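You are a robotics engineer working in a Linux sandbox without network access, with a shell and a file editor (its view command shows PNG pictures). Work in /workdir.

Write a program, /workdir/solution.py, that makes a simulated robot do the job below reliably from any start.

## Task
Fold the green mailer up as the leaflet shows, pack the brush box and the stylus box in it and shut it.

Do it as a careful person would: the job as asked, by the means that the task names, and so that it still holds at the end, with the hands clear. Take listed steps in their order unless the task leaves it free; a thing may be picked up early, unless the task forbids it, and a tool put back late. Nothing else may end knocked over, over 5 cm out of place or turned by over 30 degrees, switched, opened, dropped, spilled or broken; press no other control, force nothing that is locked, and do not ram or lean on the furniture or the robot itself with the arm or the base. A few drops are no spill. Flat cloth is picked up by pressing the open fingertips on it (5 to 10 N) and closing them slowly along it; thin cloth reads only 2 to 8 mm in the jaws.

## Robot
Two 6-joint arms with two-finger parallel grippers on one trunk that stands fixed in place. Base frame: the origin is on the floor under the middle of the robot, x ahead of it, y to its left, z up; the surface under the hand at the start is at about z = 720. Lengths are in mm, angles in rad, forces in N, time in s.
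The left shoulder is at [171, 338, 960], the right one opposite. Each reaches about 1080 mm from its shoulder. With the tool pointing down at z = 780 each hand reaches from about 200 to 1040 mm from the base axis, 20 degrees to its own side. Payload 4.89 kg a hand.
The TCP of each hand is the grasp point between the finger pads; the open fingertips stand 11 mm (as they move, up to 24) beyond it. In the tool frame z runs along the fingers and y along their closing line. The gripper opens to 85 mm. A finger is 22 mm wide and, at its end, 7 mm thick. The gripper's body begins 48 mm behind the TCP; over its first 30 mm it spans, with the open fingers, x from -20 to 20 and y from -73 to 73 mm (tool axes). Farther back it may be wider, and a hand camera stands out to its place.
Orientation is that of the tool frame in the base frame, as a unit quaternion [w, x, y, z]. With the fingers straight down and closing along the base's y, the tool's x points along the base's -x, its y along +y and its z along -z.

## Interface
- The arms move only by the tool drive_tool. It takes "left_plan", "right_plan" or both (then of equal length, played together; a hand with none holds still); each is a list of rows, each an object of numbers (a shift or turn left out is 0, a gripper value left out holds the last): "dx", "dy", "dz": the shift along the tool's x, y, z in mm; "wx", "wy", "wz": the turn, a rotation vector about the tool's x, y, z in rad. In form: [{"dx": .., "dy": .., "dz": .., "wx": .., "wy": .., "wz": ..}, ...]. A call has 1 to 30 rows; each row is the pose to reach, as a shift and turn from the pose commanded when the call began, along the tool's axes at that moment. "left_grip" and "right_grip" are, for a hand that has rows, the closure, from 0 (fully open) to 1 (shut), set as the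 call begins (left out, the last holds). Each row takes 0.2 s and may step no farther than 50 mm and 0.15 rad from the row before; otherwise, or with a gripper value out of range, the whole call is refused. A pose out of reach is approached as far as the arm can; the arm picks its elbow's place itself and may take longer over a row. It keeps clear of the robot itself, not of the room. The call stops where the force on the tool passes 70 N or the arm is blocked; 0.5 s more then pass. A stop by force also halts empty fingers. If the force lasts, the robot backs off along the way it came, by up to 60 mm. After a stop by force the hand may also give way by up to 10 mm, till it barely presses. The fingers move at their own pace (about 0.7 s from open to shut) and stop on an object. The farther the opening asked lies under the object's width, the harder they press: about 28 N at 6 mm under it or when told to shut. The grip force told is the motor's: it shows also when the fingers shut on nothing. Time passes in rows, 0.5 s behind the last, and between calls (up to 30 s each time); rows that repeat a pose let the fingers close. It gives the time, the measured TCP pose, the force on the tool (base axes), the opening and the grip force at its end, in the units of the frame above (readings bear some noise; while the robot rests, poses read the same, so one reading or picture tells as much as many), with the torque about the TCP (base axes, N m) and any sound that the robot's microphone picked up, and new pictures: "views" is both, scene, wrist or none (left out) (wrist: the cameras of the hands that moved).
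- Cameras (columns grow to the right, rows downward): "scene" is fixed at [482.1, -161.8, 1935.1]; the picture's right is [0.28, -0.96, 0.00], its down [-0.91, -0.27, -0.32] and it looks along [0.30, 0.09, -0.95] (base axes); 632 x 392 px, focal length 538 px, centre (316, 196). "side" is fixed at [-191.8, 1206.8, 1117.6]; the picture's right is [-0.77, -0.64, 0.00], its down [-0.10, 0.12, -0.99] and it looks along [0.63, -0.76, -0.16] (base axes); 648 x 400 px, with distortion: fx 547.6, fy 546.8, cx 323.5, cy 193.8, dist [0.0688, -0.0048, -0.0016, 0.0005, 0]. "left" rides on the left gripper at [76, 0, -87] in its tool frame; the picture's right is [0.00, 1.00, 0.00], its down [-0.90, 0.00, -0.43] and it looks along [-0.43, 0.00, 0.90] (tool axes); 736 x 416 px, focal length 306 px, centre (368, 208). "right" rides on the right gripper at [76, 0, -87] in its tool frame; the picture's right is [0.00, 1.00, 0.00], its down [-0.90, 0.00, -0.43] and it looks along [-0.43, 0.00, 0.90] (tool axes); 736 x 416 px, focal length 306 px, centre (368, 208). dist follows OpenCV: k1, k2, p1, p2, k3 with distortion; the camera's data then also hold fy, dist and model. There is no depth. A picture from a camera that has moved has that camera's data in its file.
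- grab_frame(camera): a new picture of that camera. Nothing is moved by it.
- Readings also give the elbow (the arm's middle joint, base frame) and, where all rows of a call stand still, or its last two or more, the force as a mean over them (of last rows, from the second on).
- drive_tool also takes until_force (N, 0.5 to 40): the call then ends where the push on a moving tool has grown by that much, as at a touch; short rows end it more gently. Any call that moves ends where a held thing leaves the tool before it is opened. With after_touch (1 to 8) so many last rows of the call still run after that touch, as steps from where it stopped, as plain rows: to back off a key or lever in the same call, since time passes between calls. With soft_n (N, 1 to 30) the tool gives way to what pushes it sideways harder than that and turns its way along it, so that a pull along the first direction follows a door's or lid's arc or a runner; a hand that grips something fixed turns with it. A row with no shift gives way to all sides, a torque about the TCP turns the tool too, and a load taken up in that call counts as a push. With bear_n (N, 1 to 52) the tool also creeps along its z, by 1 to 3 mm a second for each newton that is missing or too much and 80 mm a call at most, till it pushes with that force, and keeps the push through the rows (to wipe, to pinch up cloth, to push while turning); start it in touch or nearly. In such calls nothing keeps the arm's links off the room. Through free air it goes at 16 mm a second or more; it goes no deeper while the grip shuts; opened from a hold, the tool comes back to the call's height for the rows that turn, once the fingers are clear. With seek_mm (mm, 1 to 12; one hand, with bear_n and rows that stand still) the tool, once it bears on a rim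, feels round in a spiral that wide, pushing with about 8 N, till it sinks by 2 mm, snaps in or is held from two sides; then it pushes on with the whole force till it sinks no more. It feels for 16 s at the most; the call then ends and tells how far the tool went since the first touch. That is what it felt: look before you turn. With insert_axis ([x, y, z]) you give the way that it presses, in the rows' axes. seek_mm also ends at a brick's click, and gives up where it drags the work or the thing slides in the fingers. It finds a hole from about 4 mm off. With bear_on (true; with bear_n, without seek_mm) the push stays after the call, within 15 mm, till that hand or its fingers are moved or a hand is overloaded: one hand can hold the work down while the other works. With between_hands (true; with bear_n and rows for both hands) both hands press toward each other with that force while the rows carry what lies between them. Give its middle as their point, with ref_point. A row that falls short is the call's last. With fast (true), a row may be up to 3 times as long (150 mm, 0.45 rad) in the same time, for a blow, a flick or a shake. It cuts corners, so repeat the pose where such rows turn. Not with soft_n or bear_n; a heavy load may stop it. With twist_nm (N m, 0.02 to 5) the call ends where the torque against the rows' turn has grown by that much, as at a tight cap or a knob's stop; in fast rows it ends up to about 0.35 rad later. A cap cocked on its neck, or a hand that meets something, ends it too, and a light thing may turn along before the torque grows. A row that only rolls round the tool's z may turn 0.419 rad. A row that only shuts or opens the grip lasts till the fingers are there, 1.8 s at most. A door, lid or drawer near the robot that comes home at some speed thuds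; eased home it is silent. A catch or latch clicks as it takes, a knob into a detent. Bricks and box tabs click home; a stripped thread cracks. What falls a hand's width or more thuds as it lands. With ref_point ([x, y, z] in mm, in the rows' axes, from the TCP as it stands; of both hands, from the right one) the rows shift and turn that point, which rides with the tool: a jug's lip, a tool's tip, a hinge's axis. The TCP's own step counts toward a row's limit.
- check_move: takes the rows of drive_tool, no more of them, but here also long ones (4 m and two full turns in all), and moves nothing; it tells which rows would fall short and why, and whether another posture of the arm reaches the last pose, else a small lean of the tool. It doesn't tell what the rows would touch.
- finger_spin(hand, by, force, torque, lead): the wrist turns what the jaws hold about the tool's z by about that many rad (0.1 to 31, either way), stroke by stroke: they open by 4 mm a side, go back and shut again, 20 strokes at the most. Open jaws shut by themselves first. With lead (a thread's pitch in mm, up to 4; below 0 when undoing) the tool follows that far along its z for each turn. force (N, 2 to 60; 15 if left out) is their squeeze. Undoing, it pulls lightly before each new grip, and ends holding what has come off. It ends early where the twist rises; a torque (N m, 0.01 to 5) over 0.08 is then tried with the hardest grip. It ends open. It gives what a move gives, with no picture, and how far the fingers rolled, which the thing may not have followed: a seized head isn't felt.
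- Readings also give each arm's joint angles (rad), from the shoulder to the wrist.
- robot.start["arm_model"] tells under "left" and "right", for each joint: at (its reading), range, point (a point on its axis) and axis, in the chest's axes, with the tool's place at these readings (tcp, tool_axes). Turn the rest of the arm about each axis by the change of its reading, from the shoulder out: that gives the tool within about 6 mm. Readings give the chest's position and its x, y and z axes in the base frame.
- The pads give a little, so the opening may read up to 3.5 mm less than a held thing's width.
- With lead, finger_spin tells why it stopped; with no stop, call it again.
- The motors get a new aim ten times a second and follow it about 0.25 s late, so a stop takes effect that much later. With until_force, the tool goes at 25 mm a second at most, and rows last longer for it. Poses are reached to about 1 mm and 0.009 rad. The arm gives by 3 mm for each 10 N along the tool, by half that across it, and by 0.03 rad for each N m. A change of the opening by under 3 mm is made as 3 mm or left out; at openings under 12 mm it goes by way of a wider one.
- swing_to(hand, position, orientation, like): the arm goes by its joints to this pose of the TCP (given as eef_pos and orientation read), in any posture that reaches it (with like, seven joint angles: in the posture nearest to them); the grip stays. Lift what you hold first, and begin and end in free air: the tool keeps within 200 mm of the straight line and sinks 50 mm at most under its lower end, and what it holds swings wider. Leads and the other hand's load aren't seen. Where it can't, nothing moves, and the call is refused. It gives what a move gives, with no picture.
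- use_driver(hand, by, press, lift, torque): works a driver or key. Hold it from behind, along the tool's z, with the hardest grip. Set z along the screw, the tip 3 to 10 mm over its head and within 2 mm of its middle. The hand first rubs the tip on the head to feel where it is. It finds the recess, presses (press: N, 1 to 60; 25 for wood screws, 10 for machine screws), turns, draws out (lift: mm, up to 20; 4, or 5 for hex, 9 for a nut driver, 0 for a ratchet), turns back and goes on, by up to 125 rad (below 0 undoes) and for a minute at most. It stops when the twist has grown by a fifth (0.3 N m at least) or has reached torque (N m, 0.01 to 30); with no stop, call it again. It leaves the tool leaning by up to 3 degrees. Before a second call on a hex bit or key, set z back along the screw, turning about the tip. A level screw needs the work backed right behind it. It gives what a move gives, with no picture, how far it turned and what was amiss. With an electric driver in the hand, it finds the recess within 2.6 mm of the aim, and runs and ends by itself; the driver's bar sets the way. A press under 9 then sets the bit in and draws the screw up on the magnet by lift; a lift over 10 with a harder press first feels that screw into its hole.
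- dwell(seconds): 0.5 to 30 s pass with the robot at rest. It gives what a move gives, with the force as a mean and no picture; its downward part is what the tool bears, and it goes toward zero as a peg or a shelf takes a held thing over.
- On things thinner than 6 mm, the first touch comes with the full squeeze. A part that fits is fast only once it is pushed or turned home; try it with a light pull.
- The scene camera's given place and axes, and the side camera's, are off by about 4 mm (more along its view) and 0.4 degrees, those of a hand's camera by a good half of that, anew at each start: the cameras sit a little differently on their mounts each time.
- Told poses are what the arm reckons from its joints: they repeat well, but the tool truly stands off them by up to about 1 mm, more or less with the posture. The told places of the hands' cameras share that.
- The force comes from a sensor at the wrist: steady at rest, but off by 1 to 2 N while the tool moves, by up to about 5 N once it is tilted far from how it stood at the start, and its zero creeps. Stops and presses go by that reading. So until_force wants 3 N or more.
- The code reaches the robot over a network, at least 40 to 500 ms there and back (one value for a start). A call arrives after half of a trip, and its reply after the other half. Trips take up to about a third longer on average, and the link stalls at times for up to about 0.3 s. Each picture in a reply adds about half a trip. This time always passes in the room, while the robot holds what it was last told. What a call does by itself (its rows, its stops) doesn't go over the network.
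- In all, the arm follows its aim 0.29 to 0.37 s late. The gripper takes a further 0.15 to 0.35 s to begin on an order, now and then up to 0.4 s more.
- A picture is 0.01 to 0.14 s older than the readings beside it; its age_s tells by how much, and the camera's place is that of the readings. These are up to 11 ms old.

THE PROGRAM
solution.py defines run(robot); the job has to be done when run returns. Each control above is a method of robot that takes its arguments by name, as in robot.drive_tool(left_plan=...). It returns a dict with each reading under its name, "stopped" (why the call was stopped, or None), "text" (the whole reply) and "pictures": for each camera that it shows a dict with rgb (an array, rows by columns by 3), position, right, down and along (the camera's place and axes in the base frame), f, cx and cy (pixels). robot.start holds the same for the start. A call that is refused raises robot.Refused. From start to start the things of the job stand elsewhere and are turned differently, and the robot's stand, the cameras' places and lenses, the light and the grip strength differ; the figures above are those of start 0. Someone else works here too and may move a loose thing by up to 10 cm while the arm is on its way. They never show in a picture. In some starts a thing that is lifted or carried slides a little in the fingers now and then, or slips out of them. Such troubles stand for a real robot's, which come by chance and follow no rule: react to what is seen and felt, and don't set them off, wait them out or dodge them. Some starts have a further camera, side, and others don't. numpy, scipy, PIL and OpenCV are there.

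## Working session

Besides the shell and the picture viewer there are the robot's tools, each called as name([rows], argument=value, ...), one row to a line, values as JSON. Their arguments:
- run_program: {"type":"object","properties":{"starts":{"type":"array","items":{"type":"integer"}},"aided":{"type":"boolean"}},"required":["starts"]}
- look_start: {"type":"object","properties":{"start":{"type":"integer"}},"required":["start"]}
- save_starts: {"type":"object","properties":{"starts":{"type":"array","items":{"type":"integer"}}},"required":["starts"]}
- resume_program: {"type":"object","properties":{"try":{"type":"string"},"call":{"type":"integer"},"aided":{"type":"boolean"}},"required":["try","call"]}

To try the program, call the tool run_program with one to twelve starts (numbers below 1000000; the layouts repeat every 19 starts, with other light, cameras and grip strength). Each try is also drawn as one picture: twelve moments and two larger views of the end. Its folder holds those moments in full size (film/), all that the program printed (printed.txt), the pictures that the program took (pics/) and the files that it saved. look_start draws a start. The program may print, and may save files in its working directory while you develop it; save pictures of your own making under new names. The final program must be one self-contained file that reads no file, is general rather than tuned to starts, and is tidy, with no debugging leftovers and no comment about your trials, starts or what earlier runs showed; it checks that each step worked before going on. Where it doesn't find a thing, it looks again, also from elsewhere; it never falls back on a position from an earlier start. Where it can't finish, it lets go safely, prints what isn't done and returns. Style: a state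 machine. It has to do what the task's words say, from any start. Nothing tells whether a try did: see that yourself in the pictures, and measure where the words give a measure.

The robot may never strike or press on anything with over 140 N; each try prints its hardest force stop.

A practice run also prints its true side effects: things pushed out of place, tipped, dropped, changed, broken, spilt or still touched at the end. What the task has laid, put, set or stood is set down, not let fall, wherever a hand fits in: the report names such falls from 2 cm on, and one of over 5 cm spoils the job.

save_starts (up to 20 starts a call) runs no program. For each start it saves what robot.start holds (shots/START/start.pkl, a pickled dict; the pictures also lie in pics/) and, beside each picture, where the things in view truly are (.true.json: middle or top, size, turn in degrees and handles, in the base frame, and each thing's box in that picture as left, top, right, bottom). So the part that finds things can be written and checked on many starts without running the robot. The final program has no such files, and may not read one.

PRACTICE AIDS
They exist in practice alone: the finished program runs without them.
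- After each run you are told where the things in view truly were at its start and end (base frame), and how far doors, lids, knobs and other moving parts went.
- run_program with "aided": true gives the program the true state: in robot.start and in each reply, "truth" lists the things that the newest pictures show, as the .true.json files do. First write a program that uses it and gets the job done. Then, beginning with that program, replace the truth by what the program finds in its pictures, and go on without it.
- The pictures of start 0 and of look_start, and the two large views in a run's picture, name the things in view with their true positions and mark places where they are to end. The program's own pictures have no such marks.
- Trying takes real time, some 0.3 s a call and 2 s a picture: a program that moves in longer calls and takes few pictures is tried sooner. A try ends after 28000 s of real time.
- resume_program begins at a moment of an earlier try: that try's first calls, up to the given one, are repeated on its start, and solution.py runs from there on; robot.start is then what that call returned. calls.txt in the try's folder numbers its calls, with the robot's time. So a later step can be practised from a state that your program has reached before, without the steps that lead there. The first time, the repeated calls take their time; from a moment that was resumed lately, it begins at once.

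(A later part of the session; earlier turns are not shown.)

resume_program(try="044_start20", call=19, aided=true)

```text
start 20: the program ran to its end; ended at 84 s after 37 calls; force stops 0; side effects: post box left back ear is still touched; picture: runs/046_start20/film.png
truly, at the start (base frame, mm): green mailer middle [828.0, 85.0, 721.0], turned 84.0 degrees; brush box middle [874.0, -218.0, 729.0], turned 16.0 degrees; green mailer inside top [824.0, 85.0, 723.0], turned 84.0 degrees; stylus box middle [871.0, 349.0, 729.0], turned -108.0 degrees; sandwich press switch middle [720.0, -659.0, 928.0], turned to -7.0 degrees (shut -7.0, open 7.0); green mailer right lid wing middle [680.0, 200.0, 721.0], turned to 0.0 degrees (shut 90.0, open 0.0); green mailer tuck flap middle [594.0, 111.0, 721.0], turned to -0.0 degrees (shut 90.0, open 0.0); green mailer lid middle [669.0, 103.0, 721.0], turned to -0.0 degrees (shut 90.0, open 0.0); green mailer right back ear middle [761.0, 200.0, 721.0], turned to 0.0 degrees (shut 90.0, open 0.0); green mailer back wall middle [747.0, 94.0, 721.0], turned to -0.0 degrees (shut 90.0, open 0.0); green mailer right inner wall middle [848.0, 265.0, 721.0], turned to -0.0 degrees (shut 90.0, open 0.0); green mailer right wall top middle [844.0, 234.0, 721.0], turned to -0.0 degrees (shut 90.0, open 0.0); green mailer right outer wall middle [841.0, 202.0, 721.0], turned to -0.0 degrees (shut 90.0, open 0.0); green mailer left lid wing middle [658.0, 5.0, 721.0], turned to 0.0 degrees (shut 90.0, open 0.0)
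truly, at the end (base frame, mm): green mailer middle [812.0, 1.0, 722.0], turned -24.0 degrees; brush box middle [668.0, -400.0, 729.0], turned 17.0 degrees; green mailer inside top [814.0, 5.0, 723.0], turned -24.0 degrees; stylus box middle [871.0, 349.0, 729.0], turned -108.0 degrees; green mailer left back ear middle [746.0, 117.0, 722.0], turned to -0.0 degrees (shut 90.0, open 0.0); green mailer right front ear middle [879.0, -114.0, 722.0], turned to 0.5 degrees (shut 90.0, open 0.0); green mailer left wall top middle [675.0, 61.0, 722.0], turned to 0.0 degrees (shut 90.0, open 0.0); green mailer left outer wall middle [705.0, 48.0, 722.0], turned to 0.0 degrees (shut 90.0, open 0.0); green mailer left inner wall middle [646.0, 74.0, 722.0], turned to 0.0 degrees (shut 90.0, open 0.0); green mailer left lid wing middle [786.0, 187.0, 722.0], turned to 0.0 degrees (shut 90.0, open 0.0); green mailer front wall middle [780.0, -72.0, 722.0], turned to -0.0 degrees (shut 90.0, open 0.0); green mailer right outer wall middle [920.0, -46.0, 722.0], turned to 0.1 degrees (shut 90.0, open 0.0); green mailer right wall top middle [950.0, -59.0, 722.0], turned to -0.0 degrees (shut 90.0, open 0.0); green mailer back wall middle [845.0, 75.0, 722.0], turned to -0.0 degrees (shut 90.0, open 0.0); green mailer left front ear middle [682.0, -28.0, 722.0], turned to 0.0 degrees (shut 90.0, open 0.0); green mailer right inner wall middle [979.0, -71.0, 722.0], turned to -0.2 degrees (shut 90.0, open 0.0)
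truly, parts that move: sandwich press switch turns from -7 (shut) to 7 (open) degrees: -7 at the start, -7 to -7 on the way, -7 at the end; green mailer right lid wing turns from 90 (shut) to 0 (open) degrees: 0 at the start, 0 to 0 on the way, 0 at the end; green mailer tuck flap turns from 90 (shut) to 0 (open) degrees: -0 at the start, -0 to -0 on the way, -0 at the end; green mailer lid turns from 90 (shut) to 0 (open) degrees: -0 at the start, -0 to -0 on the way, -0 at the end; green mailer right back ear turns from 90 (shut) to 0 (open) degrees: 0 at the start, 0 to 0 on the way, 0 at the end; green mailer back wall turns from 90 (shut) to 0 (open) degrees: -0 at the start, -0 to -0 on the way, -0 at the end; green mailer right inner wall turns from 90 (shut) to 0 (open) degrees: -0 at the start, -0.2 to -0 on the way, -0.2 at the end; green mailer right wall top turns from 90 (shut) to 0 (open) degrees: -0 at the start, -0 to 0.1 on the way, -0 at the end
drag -9.8 {} [-143.5   64.4    0. ] lag-2 f[-2. -3.  5.] [143.6 -68.8   0.4] lag-3 f[1. 2. 4.]
7 -12.6 {} [-143.4   64.8    0.1] lag-3 f[-3. -2.  6.] [143.8 -68.9   0.3] lag-2 f[3. 3. 4.]
7 -15.6 {} [-143.1   64.3    0.2] lag-2 f[-4. -3.  6.] [143.8 -68.9   0. ] lag-2 f[2. 3. 4.]
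8 -18.1 {} [-143.6   64.    -0.1] lag-3 f[-5. -3.  6.] [143.4 -70.3   0.2] lag-3 f[3. 5. 4.]
8 -19.4 {} [-143.6   64.4    0. ] lag-4 f[-12.  -1.   8.] [143.5 -77.3   0.4] lag-5 f[8. 7. 2.]
9 -20.8 {} [-143.3   64.6    0.1] lag-6 f[-18.  -0.  10.] [143.7 -85.1   0.4] lag-6 f[10.  7.  2.]
9 -22.1 {'rfe': 0.9} [-143.    65.1    0.2] lag-7 f[-25.   2.  12.] [142.9 -93.4   0.5] lag-7 f[15.  5.  1.]
10 -22.9 {'rfe': 0.5} [-143.9   62.1    0.1] lag-9 f[-7.  2.  6.] [ 126.5 -107.9    0.3] lag-9 f[ 4. -1.  3.]
10 -23.0 {'rfe': 0.5} [-144.3   63.3    0.1] lag-12 f[-3. -1.  5.] [ 116.  -115.8    0.2] lag-12 f[2. 2. 4.]
11 -23.3 {'rfe': 0.5} [-144.6   65.3    0.1] lag-15 f[-3. -2.  7.] [ 106.7 -124.9    0.3] lag-14 f[2. 2. 4.]
11 -23.5 {'rfe': 0.5} [-144.5   68.2   -0.1] lag-17 f[-4. -3.  6.] [  97.7 -134.8    0.1] lag-17 f[0. 1. 6.]
```

```bash
cd /workdir/dev; ls; wc -l *.py; cat mk.sh; cat blank.py
```

```text
_res.py
arm.py
blank.py
core.py
dry.py
ed.py
fake.py
fold.py
h1.py
hand.py
job.py
ld.py
log.py
machine.py
mk.sh
model.py
mont.py
old
pack.py
paths.py
r240.py
rs.py
see.py
sm.py
tr.sh
     2 _res.py
    63 arm.py
   119 blank.py
   133 core.py
   108 dry.py
     6 ed.py
    85 fake.py
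   277 fold.py
    19 h1.py
    78 hand.py
   176 job.py
     3 ld.py
   128 log.py
    80 machine.py
    63 model.py
    18 mont.py
   179 pack.py
   204 paths.py
    10 r240.py
     9 rs.py
   308 see.py
    17 sm.py
  2085 total
#!/bin/sh
cd /workdir/dev; cat core.py model.py see.py arm.py hand.py paths.py job.py blank.py fold.py pack.py machine.py "$@" > ../solution.py; python3 -m py_compile ../solution.py


# ---------------------------------------------------------------- the flat blank

CAGE_CORNER, CAGE_RANGE = (144.0, 59.3), 70.0


class Placing(Bench):
    """Finds the things, and slides the blank to where both hands can work on it."""

    def survey(self, attempt):
        """Lifts both hands to a place from which they see the table; each attempt has its own."""
        x, y = ((560, 300), (700, 220), (480, 420))[attempt % 3]
        goals = {h: tip_at((x, -y * s, TABLE + 300), stance(180 - 25 * s)) for h, s in SIDES.items()}
        self.travel(**{h: [self.lifted(h, 260), goals[h]] for h in HANDS}, rest=2, views="both")

    def find_mailer(self, attempt):
        if attempt:
            self.survey(attempt - 1)
        views = self.views("scene", *(HANDS if attempt else ()))
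        match, rough = search_mailer(views, self.box, np.arange(-180, 180, 4))
        if match > 0.6 and on_table((rough["x"], rough["y"])):
            self.box = self.measure(views, rough, {}, 10.0)[0]
            self.turning_place = np.array([max(715.0, self.box["x"] - 50), -20.0])
            self.work_place = WORK_PLACE + (np.clip(self.box["x"] - 853, 0.0, 22.0), 0.0)
            self.facts.add("found")

    def find_items(self, attempt, items=(BRUSH, STYLUS)):
        if attempt:
            self.survey(attempt - 1)
        for camera in ("scene", *HANDS):
            missing = [item for item in items if item not in self.items]
            for view in self.views(*[camera] * bool(missing)):
                self.items.update({i: place for i in missing if (place := self.spot(view, i)) is not None})

    def spot(self, view, item, base=0.0):
        return find_item(corrected(view, self.box), item, self.box["z"] + base)

    def in_place(self):
        off, turned = self.off_from(self.work_place)
        return len(self.level) == 2 and off < 12 and turned < 4

    def route(self, swing):
        """The blank's frames while it is turned by that much, and then drawn to the working place if the turn is complete."""
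        yaw, place = self.box["yaw"], np.array([self.box["x"], self.box["y"]])
        middle = self.turning_place if abs(swing) > 15 else place
        frames = [shift(*(place + s * (middle - place))) @ turn(UP, yaw) for s in np.linspace(0, 1, 5)]
        frames += [shift(*middle) @ turn(UP, yaw + s * swing) for s in np.linspace(0, 1, 2 + int(abs(swing) // 6))[1:]]
        if abs(wrap(WORK_YAW - yaw - swing)) < 0.1:
            frames += [shift(*(middle + s * (self.work_place - middle))) @ turn(UP, WORK_YAW) for s in np.linspace(0, 1, 5)[1:]]
        return frames

    def in_the_way(self, item, place):
        """Whether an item there would be swept along by the blank, or lie where the fingers have to work."""
        spine = [(*(place[:2] + s * (item.size[0] - item.size[1]) / 2 * heading(place[2])[:2]), 0) for s in (-1, 0, 1)]
        gaps = [gap_to_blank(apply(np.linalg.inv(f), spine)) - item.size[1] / 2 for f in self.route(wrap(WORK_YAW - self.box["yaw"]))]
        return min(gaps) < 0 or gaps[-1] < 40

    def cage_pose(self, hand, frame, corner, play, height):
        """Shut fingers in a corner between a side flap and an ear."""
        x, y, _ = apply(frame, (*(np.add(CAGE_CORNER, play) * corner), 0))
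        camera, z = bearing(corner[0] * frame[:3, 0]), self.level.get(hand, TABLE) + height
        return self.within_reach(hand, lambda lean, toward: standing(x, y, z, stance(camera, lean, toward)))

    def cage_plan(self):
        """The opposite corners to push the blank by, and how far they let it turn."""
        rest, options = wrap(WORK_YAW - self.box["yaw"]), []
        for corner in ((1, 1), (1, -1), (-1, 1), (-1, -1)):
            off = wrap(self.box["yaw"] + bearing(np.multiply(CAGE_CORNER, corner)) - 90)
            if abs(off) <= CAGE_RANGE:
                swing = float(np.clip(rest, -CAGE_RANGE - off, CAGE_RANGE - off))
                options.append((abs(swing) - 0.01 * (swing == rest) * max(abs(off), abs(off + swing)), corner, swing))
        _, corner, swing = max(options)
        return {"left": corner, "right": (-corner[0], -corner[1])}, swing

    def feel_table(self, hand):
        if not self.move(**{hand: raised(self.aim[hand], -16)}, step=1.5, until_force=3):
            raise Trouble("the table was not felt")
        t = self.measured(hand)
        return tip_of(t)[2] - sag(t)

    def place_blank(self, attempt):
        """Cages the blank between the fingers of both hands, by two opposite corners, and slides it."""
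        corners, _ = self.cage_plan()
        for height in (110, 45):
            before = self.floor()
            self.travel(**{h: [self.lifted(h, height), self.cage_pose(h, before, corners[h], 8, height)] for h in HANDS},
                        left_grip=1, right_grip=1, rest=1, views="wrist")
            self.look(slack=10.0)
            if np.linalg.norm((self.floor() - before)[:3, 3]) > 30 or self.cage_plan()[0] != corners:
                return
        frame, swing = self.floor(), self.cage_plan()[1]
        self.move(**{h: self.cage_pose(h, frame, corners[h], 8, 8) for h in HANDS})
        if len(self.level) < 2:
            levels = {h: self.feel_table(h) for h in HANDS}
            if abs(levels["left"] - levels["right"]) > 2.2:
                raise Trouble("a finger came down on the card")
            self.level = levels
        frames = self.route(swing)
        self.move(**{h: [self.cage_pose(h, frame, corners[h], *p) for p in ((8, 0), (8, -1.8), (1.5, -1.8))] for h in HANDS}, step=5)
        self.move(**{h: [self.cage_pose(h, f, corners[h], 1.5, -1.8) for f in frames] for h in HANDS}, step=14, rest=1)
        self.box.update(x=frames[-1][0, 3], y=frames[-1][1, 3], yaw=bearing(frames[-1][:3, 0]))
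        self.move(**{h: [self.cage_pose(h, frames[-1], corners[h], *p) for p in ((4, 3), (8, 110))] for h in HANDS}, rest=1, views="wrist")
        self.look(slack=10.0)

    def calibrate(self, attempt):
        """Sees the blank from several sides, which tells how each hand's camera sits on its mount."""
        views = []
        for stands in (((-100, -70, 250), (110, 130, 40)), ((-140, 20, 180), (140, 20, 0)), ((-60, 150, 100), (60, -110, -80))):
            self.go(**{h: tip_at((x, y, 120), stance(camera)) for h, (x, y, camera) in zip(HANDS, stands)}, rest=2, views="wrist")
            views += self.views(*HANDS)
        free = dict(x=15.0, y=15.0, yaw=7.0)
        free.update({(h, i): 1.5 if i < 3 else 0.2 for h in HANDS for i in range(6)})
        state, tally = fit(views, dict(self.box, z=float(np.mean(list(self.level.values())))), free, (10, 6, 4, 3, 2, 2, 1.5))
        self.leave(left=[], right=[])
        if agreement(tally) > 0.4:
            self.box = state
            self.facts.add("calibrated")
        self.look()
```

```bash
cd /workdir/dev; cat core.py model.py job.py machine.py
```

```text
"""Folds a card mailer from its flat blank, packs two small boxes in it and shuts it."""
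import math
import re
from collections import Counter, namedtuple
from functools import partial

import cv2
import numpy as np
from scipy.optimize import least_squares
from scipy.spatial.transform import Rotation

HANDS = ("left", "right")
OTHER = {"left": "right", "right": "left"}
UP = np.array([0.0, 0.0, 1.0])
KEYS = ("dx", "dy", "dz", "wx", "wy", "wz")


def unit(v):
    v = np.asarray(v, float)
    return v / np.linalg.norm(v)


def pose(position=(0, 0, 0), axes=None):
    t = np.eye(4)
    t[:3, 3] = position
    if axes is not None:
        t[:3, :3] = axes
    return t


def axes_of(z, x):
    z = unit(z)
    x = unit(np.asarray(x, float) - z * np.dot(x, z))
    return np.column_stack([x, np.cross(z, x), z])


def turn(axis, degrees, about=(0, 0, 0)):
    r = Rotation.from_rotvec(unit(axis) * math.radians(degrees)).as_matrix()
    about = np.asarray(about, float)
    return pose(about - r @ about, r)


def shift(x=0.0, y=0.0, z=0.0):
    return pose((x, y, z))


def apply(t, points):
    return np.asarray(points, float) @ t[:3, :3].T + t[:3, 3]


def rotvec(a, b):
    return Rotation.from_matrix(a[:3, :3].T @ b[:3, :3]).as_rotvec()


def blend(a, b, s):
    r = a[:3, :3] @ Rotation.from_rotvec(rotvec(a, b) * s).as_matrix()
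    return pose(a[:3, 3] + s * (b[:3, 3] - a[:3, 3]), r)


class Trouble(Exception):
    """A step did not go as planned."""


class Rig:
    """The two arms, driven by whole poses."""

    def __init__(self, robot):
        self.robot = robot
        self.last = robot.start
        self.aim = {h: self.measured(h) for h in HANDS}
        self.clicks = 0
        self.carried = None

    def measured(self, hand):
        w, x, y, z = self.last[hand + "_orientation"]
        return pose(self.last[hand + "_eef_pos"], Rotation.from_quat([x, y, z, w]).as_matrix())

    def force(self, hand):
        return np.array(self.last[hand + "_wrist_force"], float)

    def gap(self, hand):
        return self.last[hand + "_finger_gap"]

    def sync(self, *hands):
        for hand in hands:
            self.aim[hand] = self.measured(hand)

    def note(self, reply):
        self.last = reply
        self.clicks += any(line.startswith("heard") and "click" in line for line in reply["text"].splitlines())

    def dwell(self, seconds):
        self.note(self.robot.dwell(seconds=seconds))

    def move(self, left=None, right=None, step=40.0, swing=0.13, rest=0, views=None, **options):
        """Goes straight by each hand's poses, step mm and swing rad a row at most, and stays for rest rows.

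        Tells why the robot stopped early, if it did."""
        ways = {h: [self.aim[h], *np.reshape(w, (-1, 4, 4))] for h, w in zip(HANDS, (left, right)) if w is not None}
        rows = {h: [] for h in ways}
        for k in range(1, max(map(len, ways.values()))):
            legs = {h: (w[min(k, len(w)) - 1], w[min(k, len(w) - 1)]) for h, w in ways.items()}
            parts = max(max(np.linalg.norm((b - a)[:3, 3]) / step, np.linalg.norm(rotvec(a, b)) / swing) for a, b in legs.values())
            parts = max(1, math.ceil(parts - 1e-6))
            for hand, (a, b) in legs.items():
                rows[hand] += [blend(a, b, (i + 1) / parts) for i in range(parts)]
        rows = {h: r + r[-1:] * rest for h, r in rows.items()}
        count = max(map(len, rows.values()))
        for first in range(0, count, 30):
            call = dict(options, views=views) if views and first + 30 >= count else dict(options)
            for hand in rows:
                a = self.aim[hand]
                call[hand + "_plan"] = [dict(zip(KEYS, map(float, [*((b - a)[:3, 3] @ a[:3, :3]), *rotvec(a, b)])))
                                        for b in rows[hand][first:first + 30]]
            self.note(self.robot.drive_tool(**call))
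            if stopped := self.last["stopped"]:
                wanted = dict(self.aim)
                self.sync(*HANDS)
                if "blocked" in stopped or max(np.linalg.norm(self.force(h)) for h in HANDS) > 65:
                    raise Trouble(stopped)
                if "left the tool" in stopped and not self.carried:
                    done = first + int(re.search(r"\d+", stopped)[0]) - 1
                    wanted.update({h: r[done:] for h, r in rows.items()})
                    return self.move(**wanted, step=step, swing=swing, views=views, **options)
                return stopped
            for hand in rows:
                self.aim[hand] = rows[hand][first:first + 30][-1]
                short = np.linalg.norm((self.measured(hand) - self.aim[hand])[:3, 3])
                if short > 25 or short > 1.5 and hand + " hand out of reach" in self.last["text"]:
                    self.sync(hand)
                if short > 25:
                    raise Trouble("the %s arm fell short of its pose" % hand)
        return None


# ---------------------------------------------------------------- the mailer
# Its frame: origin under the middle of the floor, x along the long side, y toward the lid, z up.

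CARD = 2.7
MID = CARD / 2
WALL_Y, WALL_H = 51.5, 58.1
EAR_X, SIDE_X, TOP_X, INNER_X, END_X = 84.8, 88.2, 146.3, 153.1, 209.8
LID_Y, TUCK_Y, END_Y, WING_X = 109.6, 209.1, 260.5, 77.0
SIDES = {"left": -1, "right": 1}


def mirrored(half):
    return half + [(-x, y) for x, y in reversed(half)]


def build_panels():
    """name -> (parent, a point on the crease, the crease's axis, outline in the flat blank)"""
    notch = [(0, -98.6), (5.5, -100.1), (9.5, -104.1), (11, -LID_Y)]
    panels = {
        "floor": (None, None, None, mirrored([(SIDE_X, -WALL_Y), (SIDE_X, WALL_Y)])),
        "front": ("floor", (0, -WALL_Y), (-1, 0), mirrored(notch + [(86, -LID_Y), (86, -WALL_Y)])[:-1]),
        "back": ("floor", (0, WALL_Y), (1, 0), mirrored([(86, WALL_Y), (86, LID_Y)])),
        "lid": ("back", (0, LID_Y), (1, 0), mirrored([(78.4, LID_Y), (78.4, TUCK_Y)])),
        "tuck": ("lid", (0, TUCK_Y), (1, 0), mirrored([(74, TUCK_Y), (74, 240), (72.4, 248), (68, 254.5), (61.5, 259), (53.5, END_Y)])),
    }
    ear = [(EAR_X, 54.3), (129, 54.3), (133, 58.3), (133, 92), (108, 106), (EAR_X, 107.2)]
    wing = [(WING_X, 111.5), (88, 113.3), (99, 119), (110, 129.5), (120, 142.5), (127.3, 155), (127.3, 185.5), (WING_X, 203)]
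    for side, s in SIDES.items():
        def flip(points, t=1):
            return [(s * x, t * y) for x, y in points]
        axis = (0, -s)
        panels.update({
            side + " front ear": ("front", (s * EAR_X, 0), axis, flip(ear, -1)),
            side + " back ear": ("back", (s * EAR_X, 0), axis, flip(ear)),
            side + " outer": ("floor", (s * SIDE_X, 0), axis, flip([(SIDE_X, -52.8), (147.7, -52.8), (147.7, 52.8), (SIDE_X, 52.8)])),
            side + " top": (side + " outer", (s * TOP_X, 0), axis, flip([(TOP_X, -49.3), (INNER_X, -49.3), (INNER_X, 49.3), (TOP_X, 49.3)])),
            side + " inner": (side + " top", (s * INNER_X, 0), axis, flip([(INNER_X, -49.2), (END_X, -46), (END_X, 46), (INNER_X, 49.2)])),
            side + " wing": ("lid", (s * WING_X, 0), axis, flip(wing)),
        })
    return panels


PANELS = build_panels()


def panel_poses(angles):
    """Where each panel's flat outline goes at these fold angles (degrees; left out is flat)."""
    poses = {}
    for name, (parent, point, axis, _) in PANELS.items():
        poses[name] = np.eye(4) if parent is None else poses[parent] @ turn((*axis, 0), angles.get(name, 0.0), (*point, MID))
    return poses


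def outline(name, z=MID):
    flat = np.array(PANELS[name][3], float)
    return np.column_stack([flat, np.full(len(flat), z)])


Item = namedtuple("Item", "name colour size across hand")
BRUSH = Item("brush box", "blue", (105.0, 36.0, 18.0), 1, "right")
STYLUS = Item("stylus box", "red", (55.0, 42.0, 18.0), 0, "left")


# ---------------------------------------------------------------- moving about the mailer and looking at it

TABLE = 720.0
WORK_PLACE, WORK_YAW = np.array([678.0, -24.0]), -58.0


class Bench(Rig):
    """What is known of the things on the table, and the moves that every step is made of."""

    def __init__(self, robot):
        super().__init__(robot)
        self.arms = {h: Arm(robot.start["arm_model"][h], np.array(robot.start["chest position"])) for h in HANDS}
        self.box = dict(x=0.0, y=0.0, z=TABLE, yaw=0.0)
        self.items = {}
        self.level = {}
        self.settled = set()
        self.facts = set()
        self.held = None
        self.room = 0.0

    def floor(self, hand=None):
        """The mailer's frame, at the height at which this hand feels the table."""
        return floor_pose(dict(self.box, z=self.level.get(hand, self.box["z"])))

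    def local(self, hand):
        return np.linalg.inv(self.floor(hand)) @ self.aim[hand]

    def off_from(self, place):
        """How far the mailer is from a working place, in mm and in degrees."""
        return np.linalg.norm(place - (self.box["x"], self.box["y"])), abs(wrap(WORK_YAW - self.box["yaw"]))

    def angle(self, panel):
        return self.box.get(panel, 0.0)

    def within_reach(self, hand, build, toward=None):
        """build(lean, toward), with the least lean (toward the shoulder, unless told) that brings the pose within reach."""
        arm = self.arms[hand]
        toward = bearing(arm.points[0] - build(0, 0)[:3, 3]) if toward is None else toward
        for lean in range(0, 50, 4):
            if arm.reaches(t := build(lean, toward)):
                return t
        raise Trouble("a place is out of the %s hand's reach" % hand)

    def nearer(self, hand, t):
        """A pose, drawn toward the shoulder as far as it takes to reach it."""
        arm = self.arms[hand]
        step = 15 * heading(bearing(arm.points[0] - t[:3, 3]))
        return next((p for k in range(20) if arm.reaches(p := shift(*(k * step)) @ t)), t)

    def lifted(self, hand, height):
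        """The hand's pose, with the fingertips at least that high over the table."""
        return self.nearer(hand, raised(self.aim[hand], max(0.0, TABLE + height - tip_of(self.aim[hand])[2])))

    def above(self, hand, t):
        """High over a pose in the mailer's frame, or as near to that as the arm reaches."""
        floor = self.floor(hand)
        return np.linalg.inv(floor) @ self.nearer(hand, floor @ raised(t, max(0.0, 245 - tip_of(t)[2])))

    def travel(self, left=None, right=None, **options):
        """Moves through free air by the given poses."""
        ways = {}
        for hand, goals in zip(HANDS, (left, right)):
            if goals is not None:
                goals = [self.aim[hand], *np.reshape(goals, (-1, 4, 4))]
                ways[hand] = [passage(hand, a, b) for a, b in zip(goals, goals[1:])]
        for legs in zip(*ways.values()):
            count = max(map(len, legs))
            for leg in legs:
                leg += leg[-1:] * (count - len(leg))
        return self.move(**{h: sum(legs, []) for h, legs in ways.items()}, step=45, swing=0.14, **options)

    def framed(self, ways):
        return {k: self.floor(k) @ np.array(v) if k in HANDS else v for k, v in ways.items()}

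    def go(self, **ways):
        """travel(), with poses in the mailer's frame."""
        return self.travel(**self.framed(ways))

    def work(self, **ways):
        """move(), with poses in the mailer's frame."""
        return self.move(**self.framed(ways))

    def enter(self, **ways):
        """Comes down from above on the first of each hand's poses, and goes on by the others."""
        return self.go(**{k: [self.above(k, v[0]), *v] if k in HANDS else v for k, v in ways.items()})

    def leave(self, **ways):
        """Goes by each hand's poses, then straight up and to where it sees the mailer."""
        self.go(**{h: [*v, self.above(h, (v or [self.local(h)])[-1]), look_pose(h)] for h, v in ways.items()}, rest=2, views="wrist")
        self.sync(*(h for h in ways if np.linalg.norm((self.measured(h) - self.aim[h])[:3, 3]) > 1.8))

    def stand_back(self, hand):
        if tip_of(self.local(hand))[0] * SIDES[hand] < 240:
            self.go(**{hand: [self.above(hand, self.local(hand)), rest_pose(hand)]})

    def press(self, hand, t, newtons):
        """Sets the fingertips down at a touching pose and bears on it with that force."""
        self.work(**{hand: raised(t, 6)}, rest=2)
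        idle = self.force(hand)[2]
        self.work(**{hand: [t, pressed(t, newtons)]}, step=5, rest=2)
        for _ in range(4):
            missing = newtons - (self.force(hand)[2] - idle)
            if abs(missing) < 0.25 * newtons:
                return
            self.move(**{hand: pressed(self.aim[hand], min(missing, 12.0))}, step=5, rest=2)
        raise Trouble("the %s hand finds nothing firm to bear on" % hand)

    def hold(self, name):
        """Has one hand keep the mailer in place in the way named, unless it does so already."""
        if self.held == name:
            return
        self.release()
        hand, t, way, gap, newtons, pinch = HOLDS[name]
        self.enter(**{hand: way + [t] * pinch, hand + "_grip": closure(gap)}, rest=1)
        self.held = name
        if pinch:
            self.work(**{hand: t, hand + "_grip": 1}, rest=6)
            if not 0.6 < self.gap(hand) < 7:
                raise Trouble("the front wall is not between the fingers")
            self.work(**{hand: pressed(t, newtons)}, rest=1)
        elif newtons:
            self.press(hand, t, newtons)
        else:
            self.work(**{hand: t}, step=5)

    def release(self):
        """Takes the holding hand away, and looks where the mailer has come to rest."""
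        if self.held:
            hand, t, way, gap, _, pinch = HOLDS[self.held]
            if pinch:
                self.work(**{hand: t, hand + "_grip": closure(gap)}, rest=4)
            self.held = None
            self.leave(**{hand: way[::-1]})
            self.look()

    def views(self, *cameras):
        """The newest pictures of these cameras, with the grippers blanked out."""
        found = []
        for camera in cameras:
            picture = (self.last.get("pictures") or {}).get(camera) or self.robot.grab_frame(camera=camera)["pictures"][camera]
            view = corrected(dict(picture, camera=camera), self.box)
            hidden = np.zeros(view["rgb"].shape[:2], np.uint8)
            for hand in HANDS:
                for part in gripper_parts(self.gap(hand))[:11 if hand == camera else None]:
                    corners = apply(self.measured(hand), part)
                    if ((corners - view["position"]) @ view["along"]).min() > 5:
                        cv2.fillConvexPoly(hidden, cv2.convexHull(project(view, corners).astype(np.int32)), 1)
            hidden = cv2.dilate(hidden, np.ones((7, 7), np.uint8)) > 0
            green, evidence = greenness(view["rgb"])
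            found.append(dict(picture, camera=camera, hidden=hidden, green=np.where(hidden, np.nan, green), evidence=evidence * ~hidden))
        return found

    def measure(self, views, state, doubts, slack=3.0):
        """The state that fits the views best, from a guess at it, and the share of its edges that are seen."""
        state = scan(views, state, doubts)
        free = dict(x=slack, y=slack, yaw=slack / 2, **{n: 4.0 for n in PANELS if n in state and n not in self.settled})
        state, tally = fit(views, state, free, (15, 10, 7, 5, 3, 2, 2)[slack < 10:])
        return state, agreement(tally)

    def look(self, doubts=(), rivals=(), slack=3.0):
        """Measures the mailer with the free hands' cameras.

        doubts gives the whole range for panels that may stand anywhere; rivals are other guesses at the angles."""
        views = self.views(*(h for h in HANDS if not self.held or h != HOLDS[self.held].hand))
        guesses = [self.box] + [{**self.box, **rival} for rival in rivals]
        found = [self.measure(views, guess, dict(doubts), slack) for guess in guesses]
        if max(share for _, share in found) < 0.35:
            yaws = self.box["yaw"] + np.arange(-60, 61, 4)
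            wider = views + self.views("scene")
            found += [self.measure(views, search_mailer(wider, guess, yaws)[1], dict(doubts), 10.0) for guess in guesses]
        state, share = max(found, key=lambda f: likeness(views, f[0]))
        if share < 0.22:
            raise Trouble("the mailer does not show where it should")
        self.box = state


# ---------------------------------------------------------------- the state machine

State = namedtuple("State", "name done act tries needs", defaults=(3, None))


def build_states(job):
    """The states in their order. Each acts till its check holds; needs names an earlier state whose check must still hold."""
    def known(fact):
        return lambda: fact in job.facts

    def over(panel, degrees):
        return lambda: job.angle(panel) > degrees

    states = [
        State("find the mailer", known("found"), job.find_mailer, 4),
        State("find the boxes", lambda: len(job.items) == 2, job.find_items, 4),
        State("clear the way", lambda: not job.obstacles(), job.clear_the_way, 6, "find the boxes"),
        State("place the blank", job.in_place, job.place_blank, 9),
        State("calibrate the cameras", known("calibrated"), job.calibrate, 3, "place the blank"),
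        State("lift the lid", over("lid", 8), job.lift_lid, 4),
        State("lift the back wall", over("back", 40), job.lift_back, 3, "lift the lid"),
        State("lift the front wall", over("front", 20), job.lift_front, 7),
        State("fold the front wall", over("front", 76), job.fold_front, 3, "lift the front wall"),
        State("fold the back wall", over("back", 79), job.fold_back),
    ]
    for side in ("right", "left"):
        for wall in ("back", "front"):
            ear = "%s %s ear" % (side, wall)
            states.append(State("fold the " + ear, over(ear, 70), partial(job.fold_ear, side, wall)))
    states += [State("straighten the back wall", over("back", 82), job.straighten_back),
               State("clear the wings of the side flaps", partial(job.lid_under, 93), partial(job.lean_lid, 22))]
    for side in HANDS:
        lift, roll = "lift the %s side" % side, "roll the %s side" % side
        states += [State(lift, over(side + " outer", 33), partial(job.lift_side, side), 4, "straighten the back wall"),
                   State(roll, partial(job.rolled, side), partial(job.roll_side, side), 3, lift),
                   State("seat the %s side" % side, known(side), partial(job.seat_side, side), 4, roll)]
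    return states + [
        State("lean the lid back", partial(job.lid_under, 70), partial(job.lean_lid, 62)),
        State("pack the brush box", known(BRUSH), partial(job.pack, BRUSH), 5),
        State("make room", lambda: job.room > 6, job.make_room, 4),
        State("pack the stylus box", known(STYLUS), partial(job.pack, STYLUS), 5),
        State("fold the wings", job.wings_in, job.fold_wings, 4),
        State("fold the tuck", over("tuck", 48), job.fold_tuck, 4, "fold the wings"),
        State("shut the lid", known("shut"), job.shut_lid, 4, "fold the tuck"),
    ]


def recover(job):
    for _ in range(2):
        try:
            return job.recover()
        except (Trouble, job.robot.Refused) as trouble:
            print("while letting go:", trouble)


def run(robot):
    job = Job(robot)
    states = build_states(job)
    names = [state.name for state in states]
    index, attempts = 0, Counter()
    while index < len(states):
        state = states[index]
        if state.done():
            index += 1
        elif state.needs and not states[names.index(state.needs)].done():
            index = names.index(state.needs)
        elif attempts[state.name] == state.tries:
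            recover(job)
            print("not done:", "; ".join(names[index:]))
            return
        else:
            attempts[state.name] += 1
            try:
                state.act(attempts[state.name] - 1)
            except (Trouble, robot.Refused) as trouble:
                print("%s: %s" % (state.name, trouble))
                recover(job)
    print("the mailer is folded, packed and shut")
```

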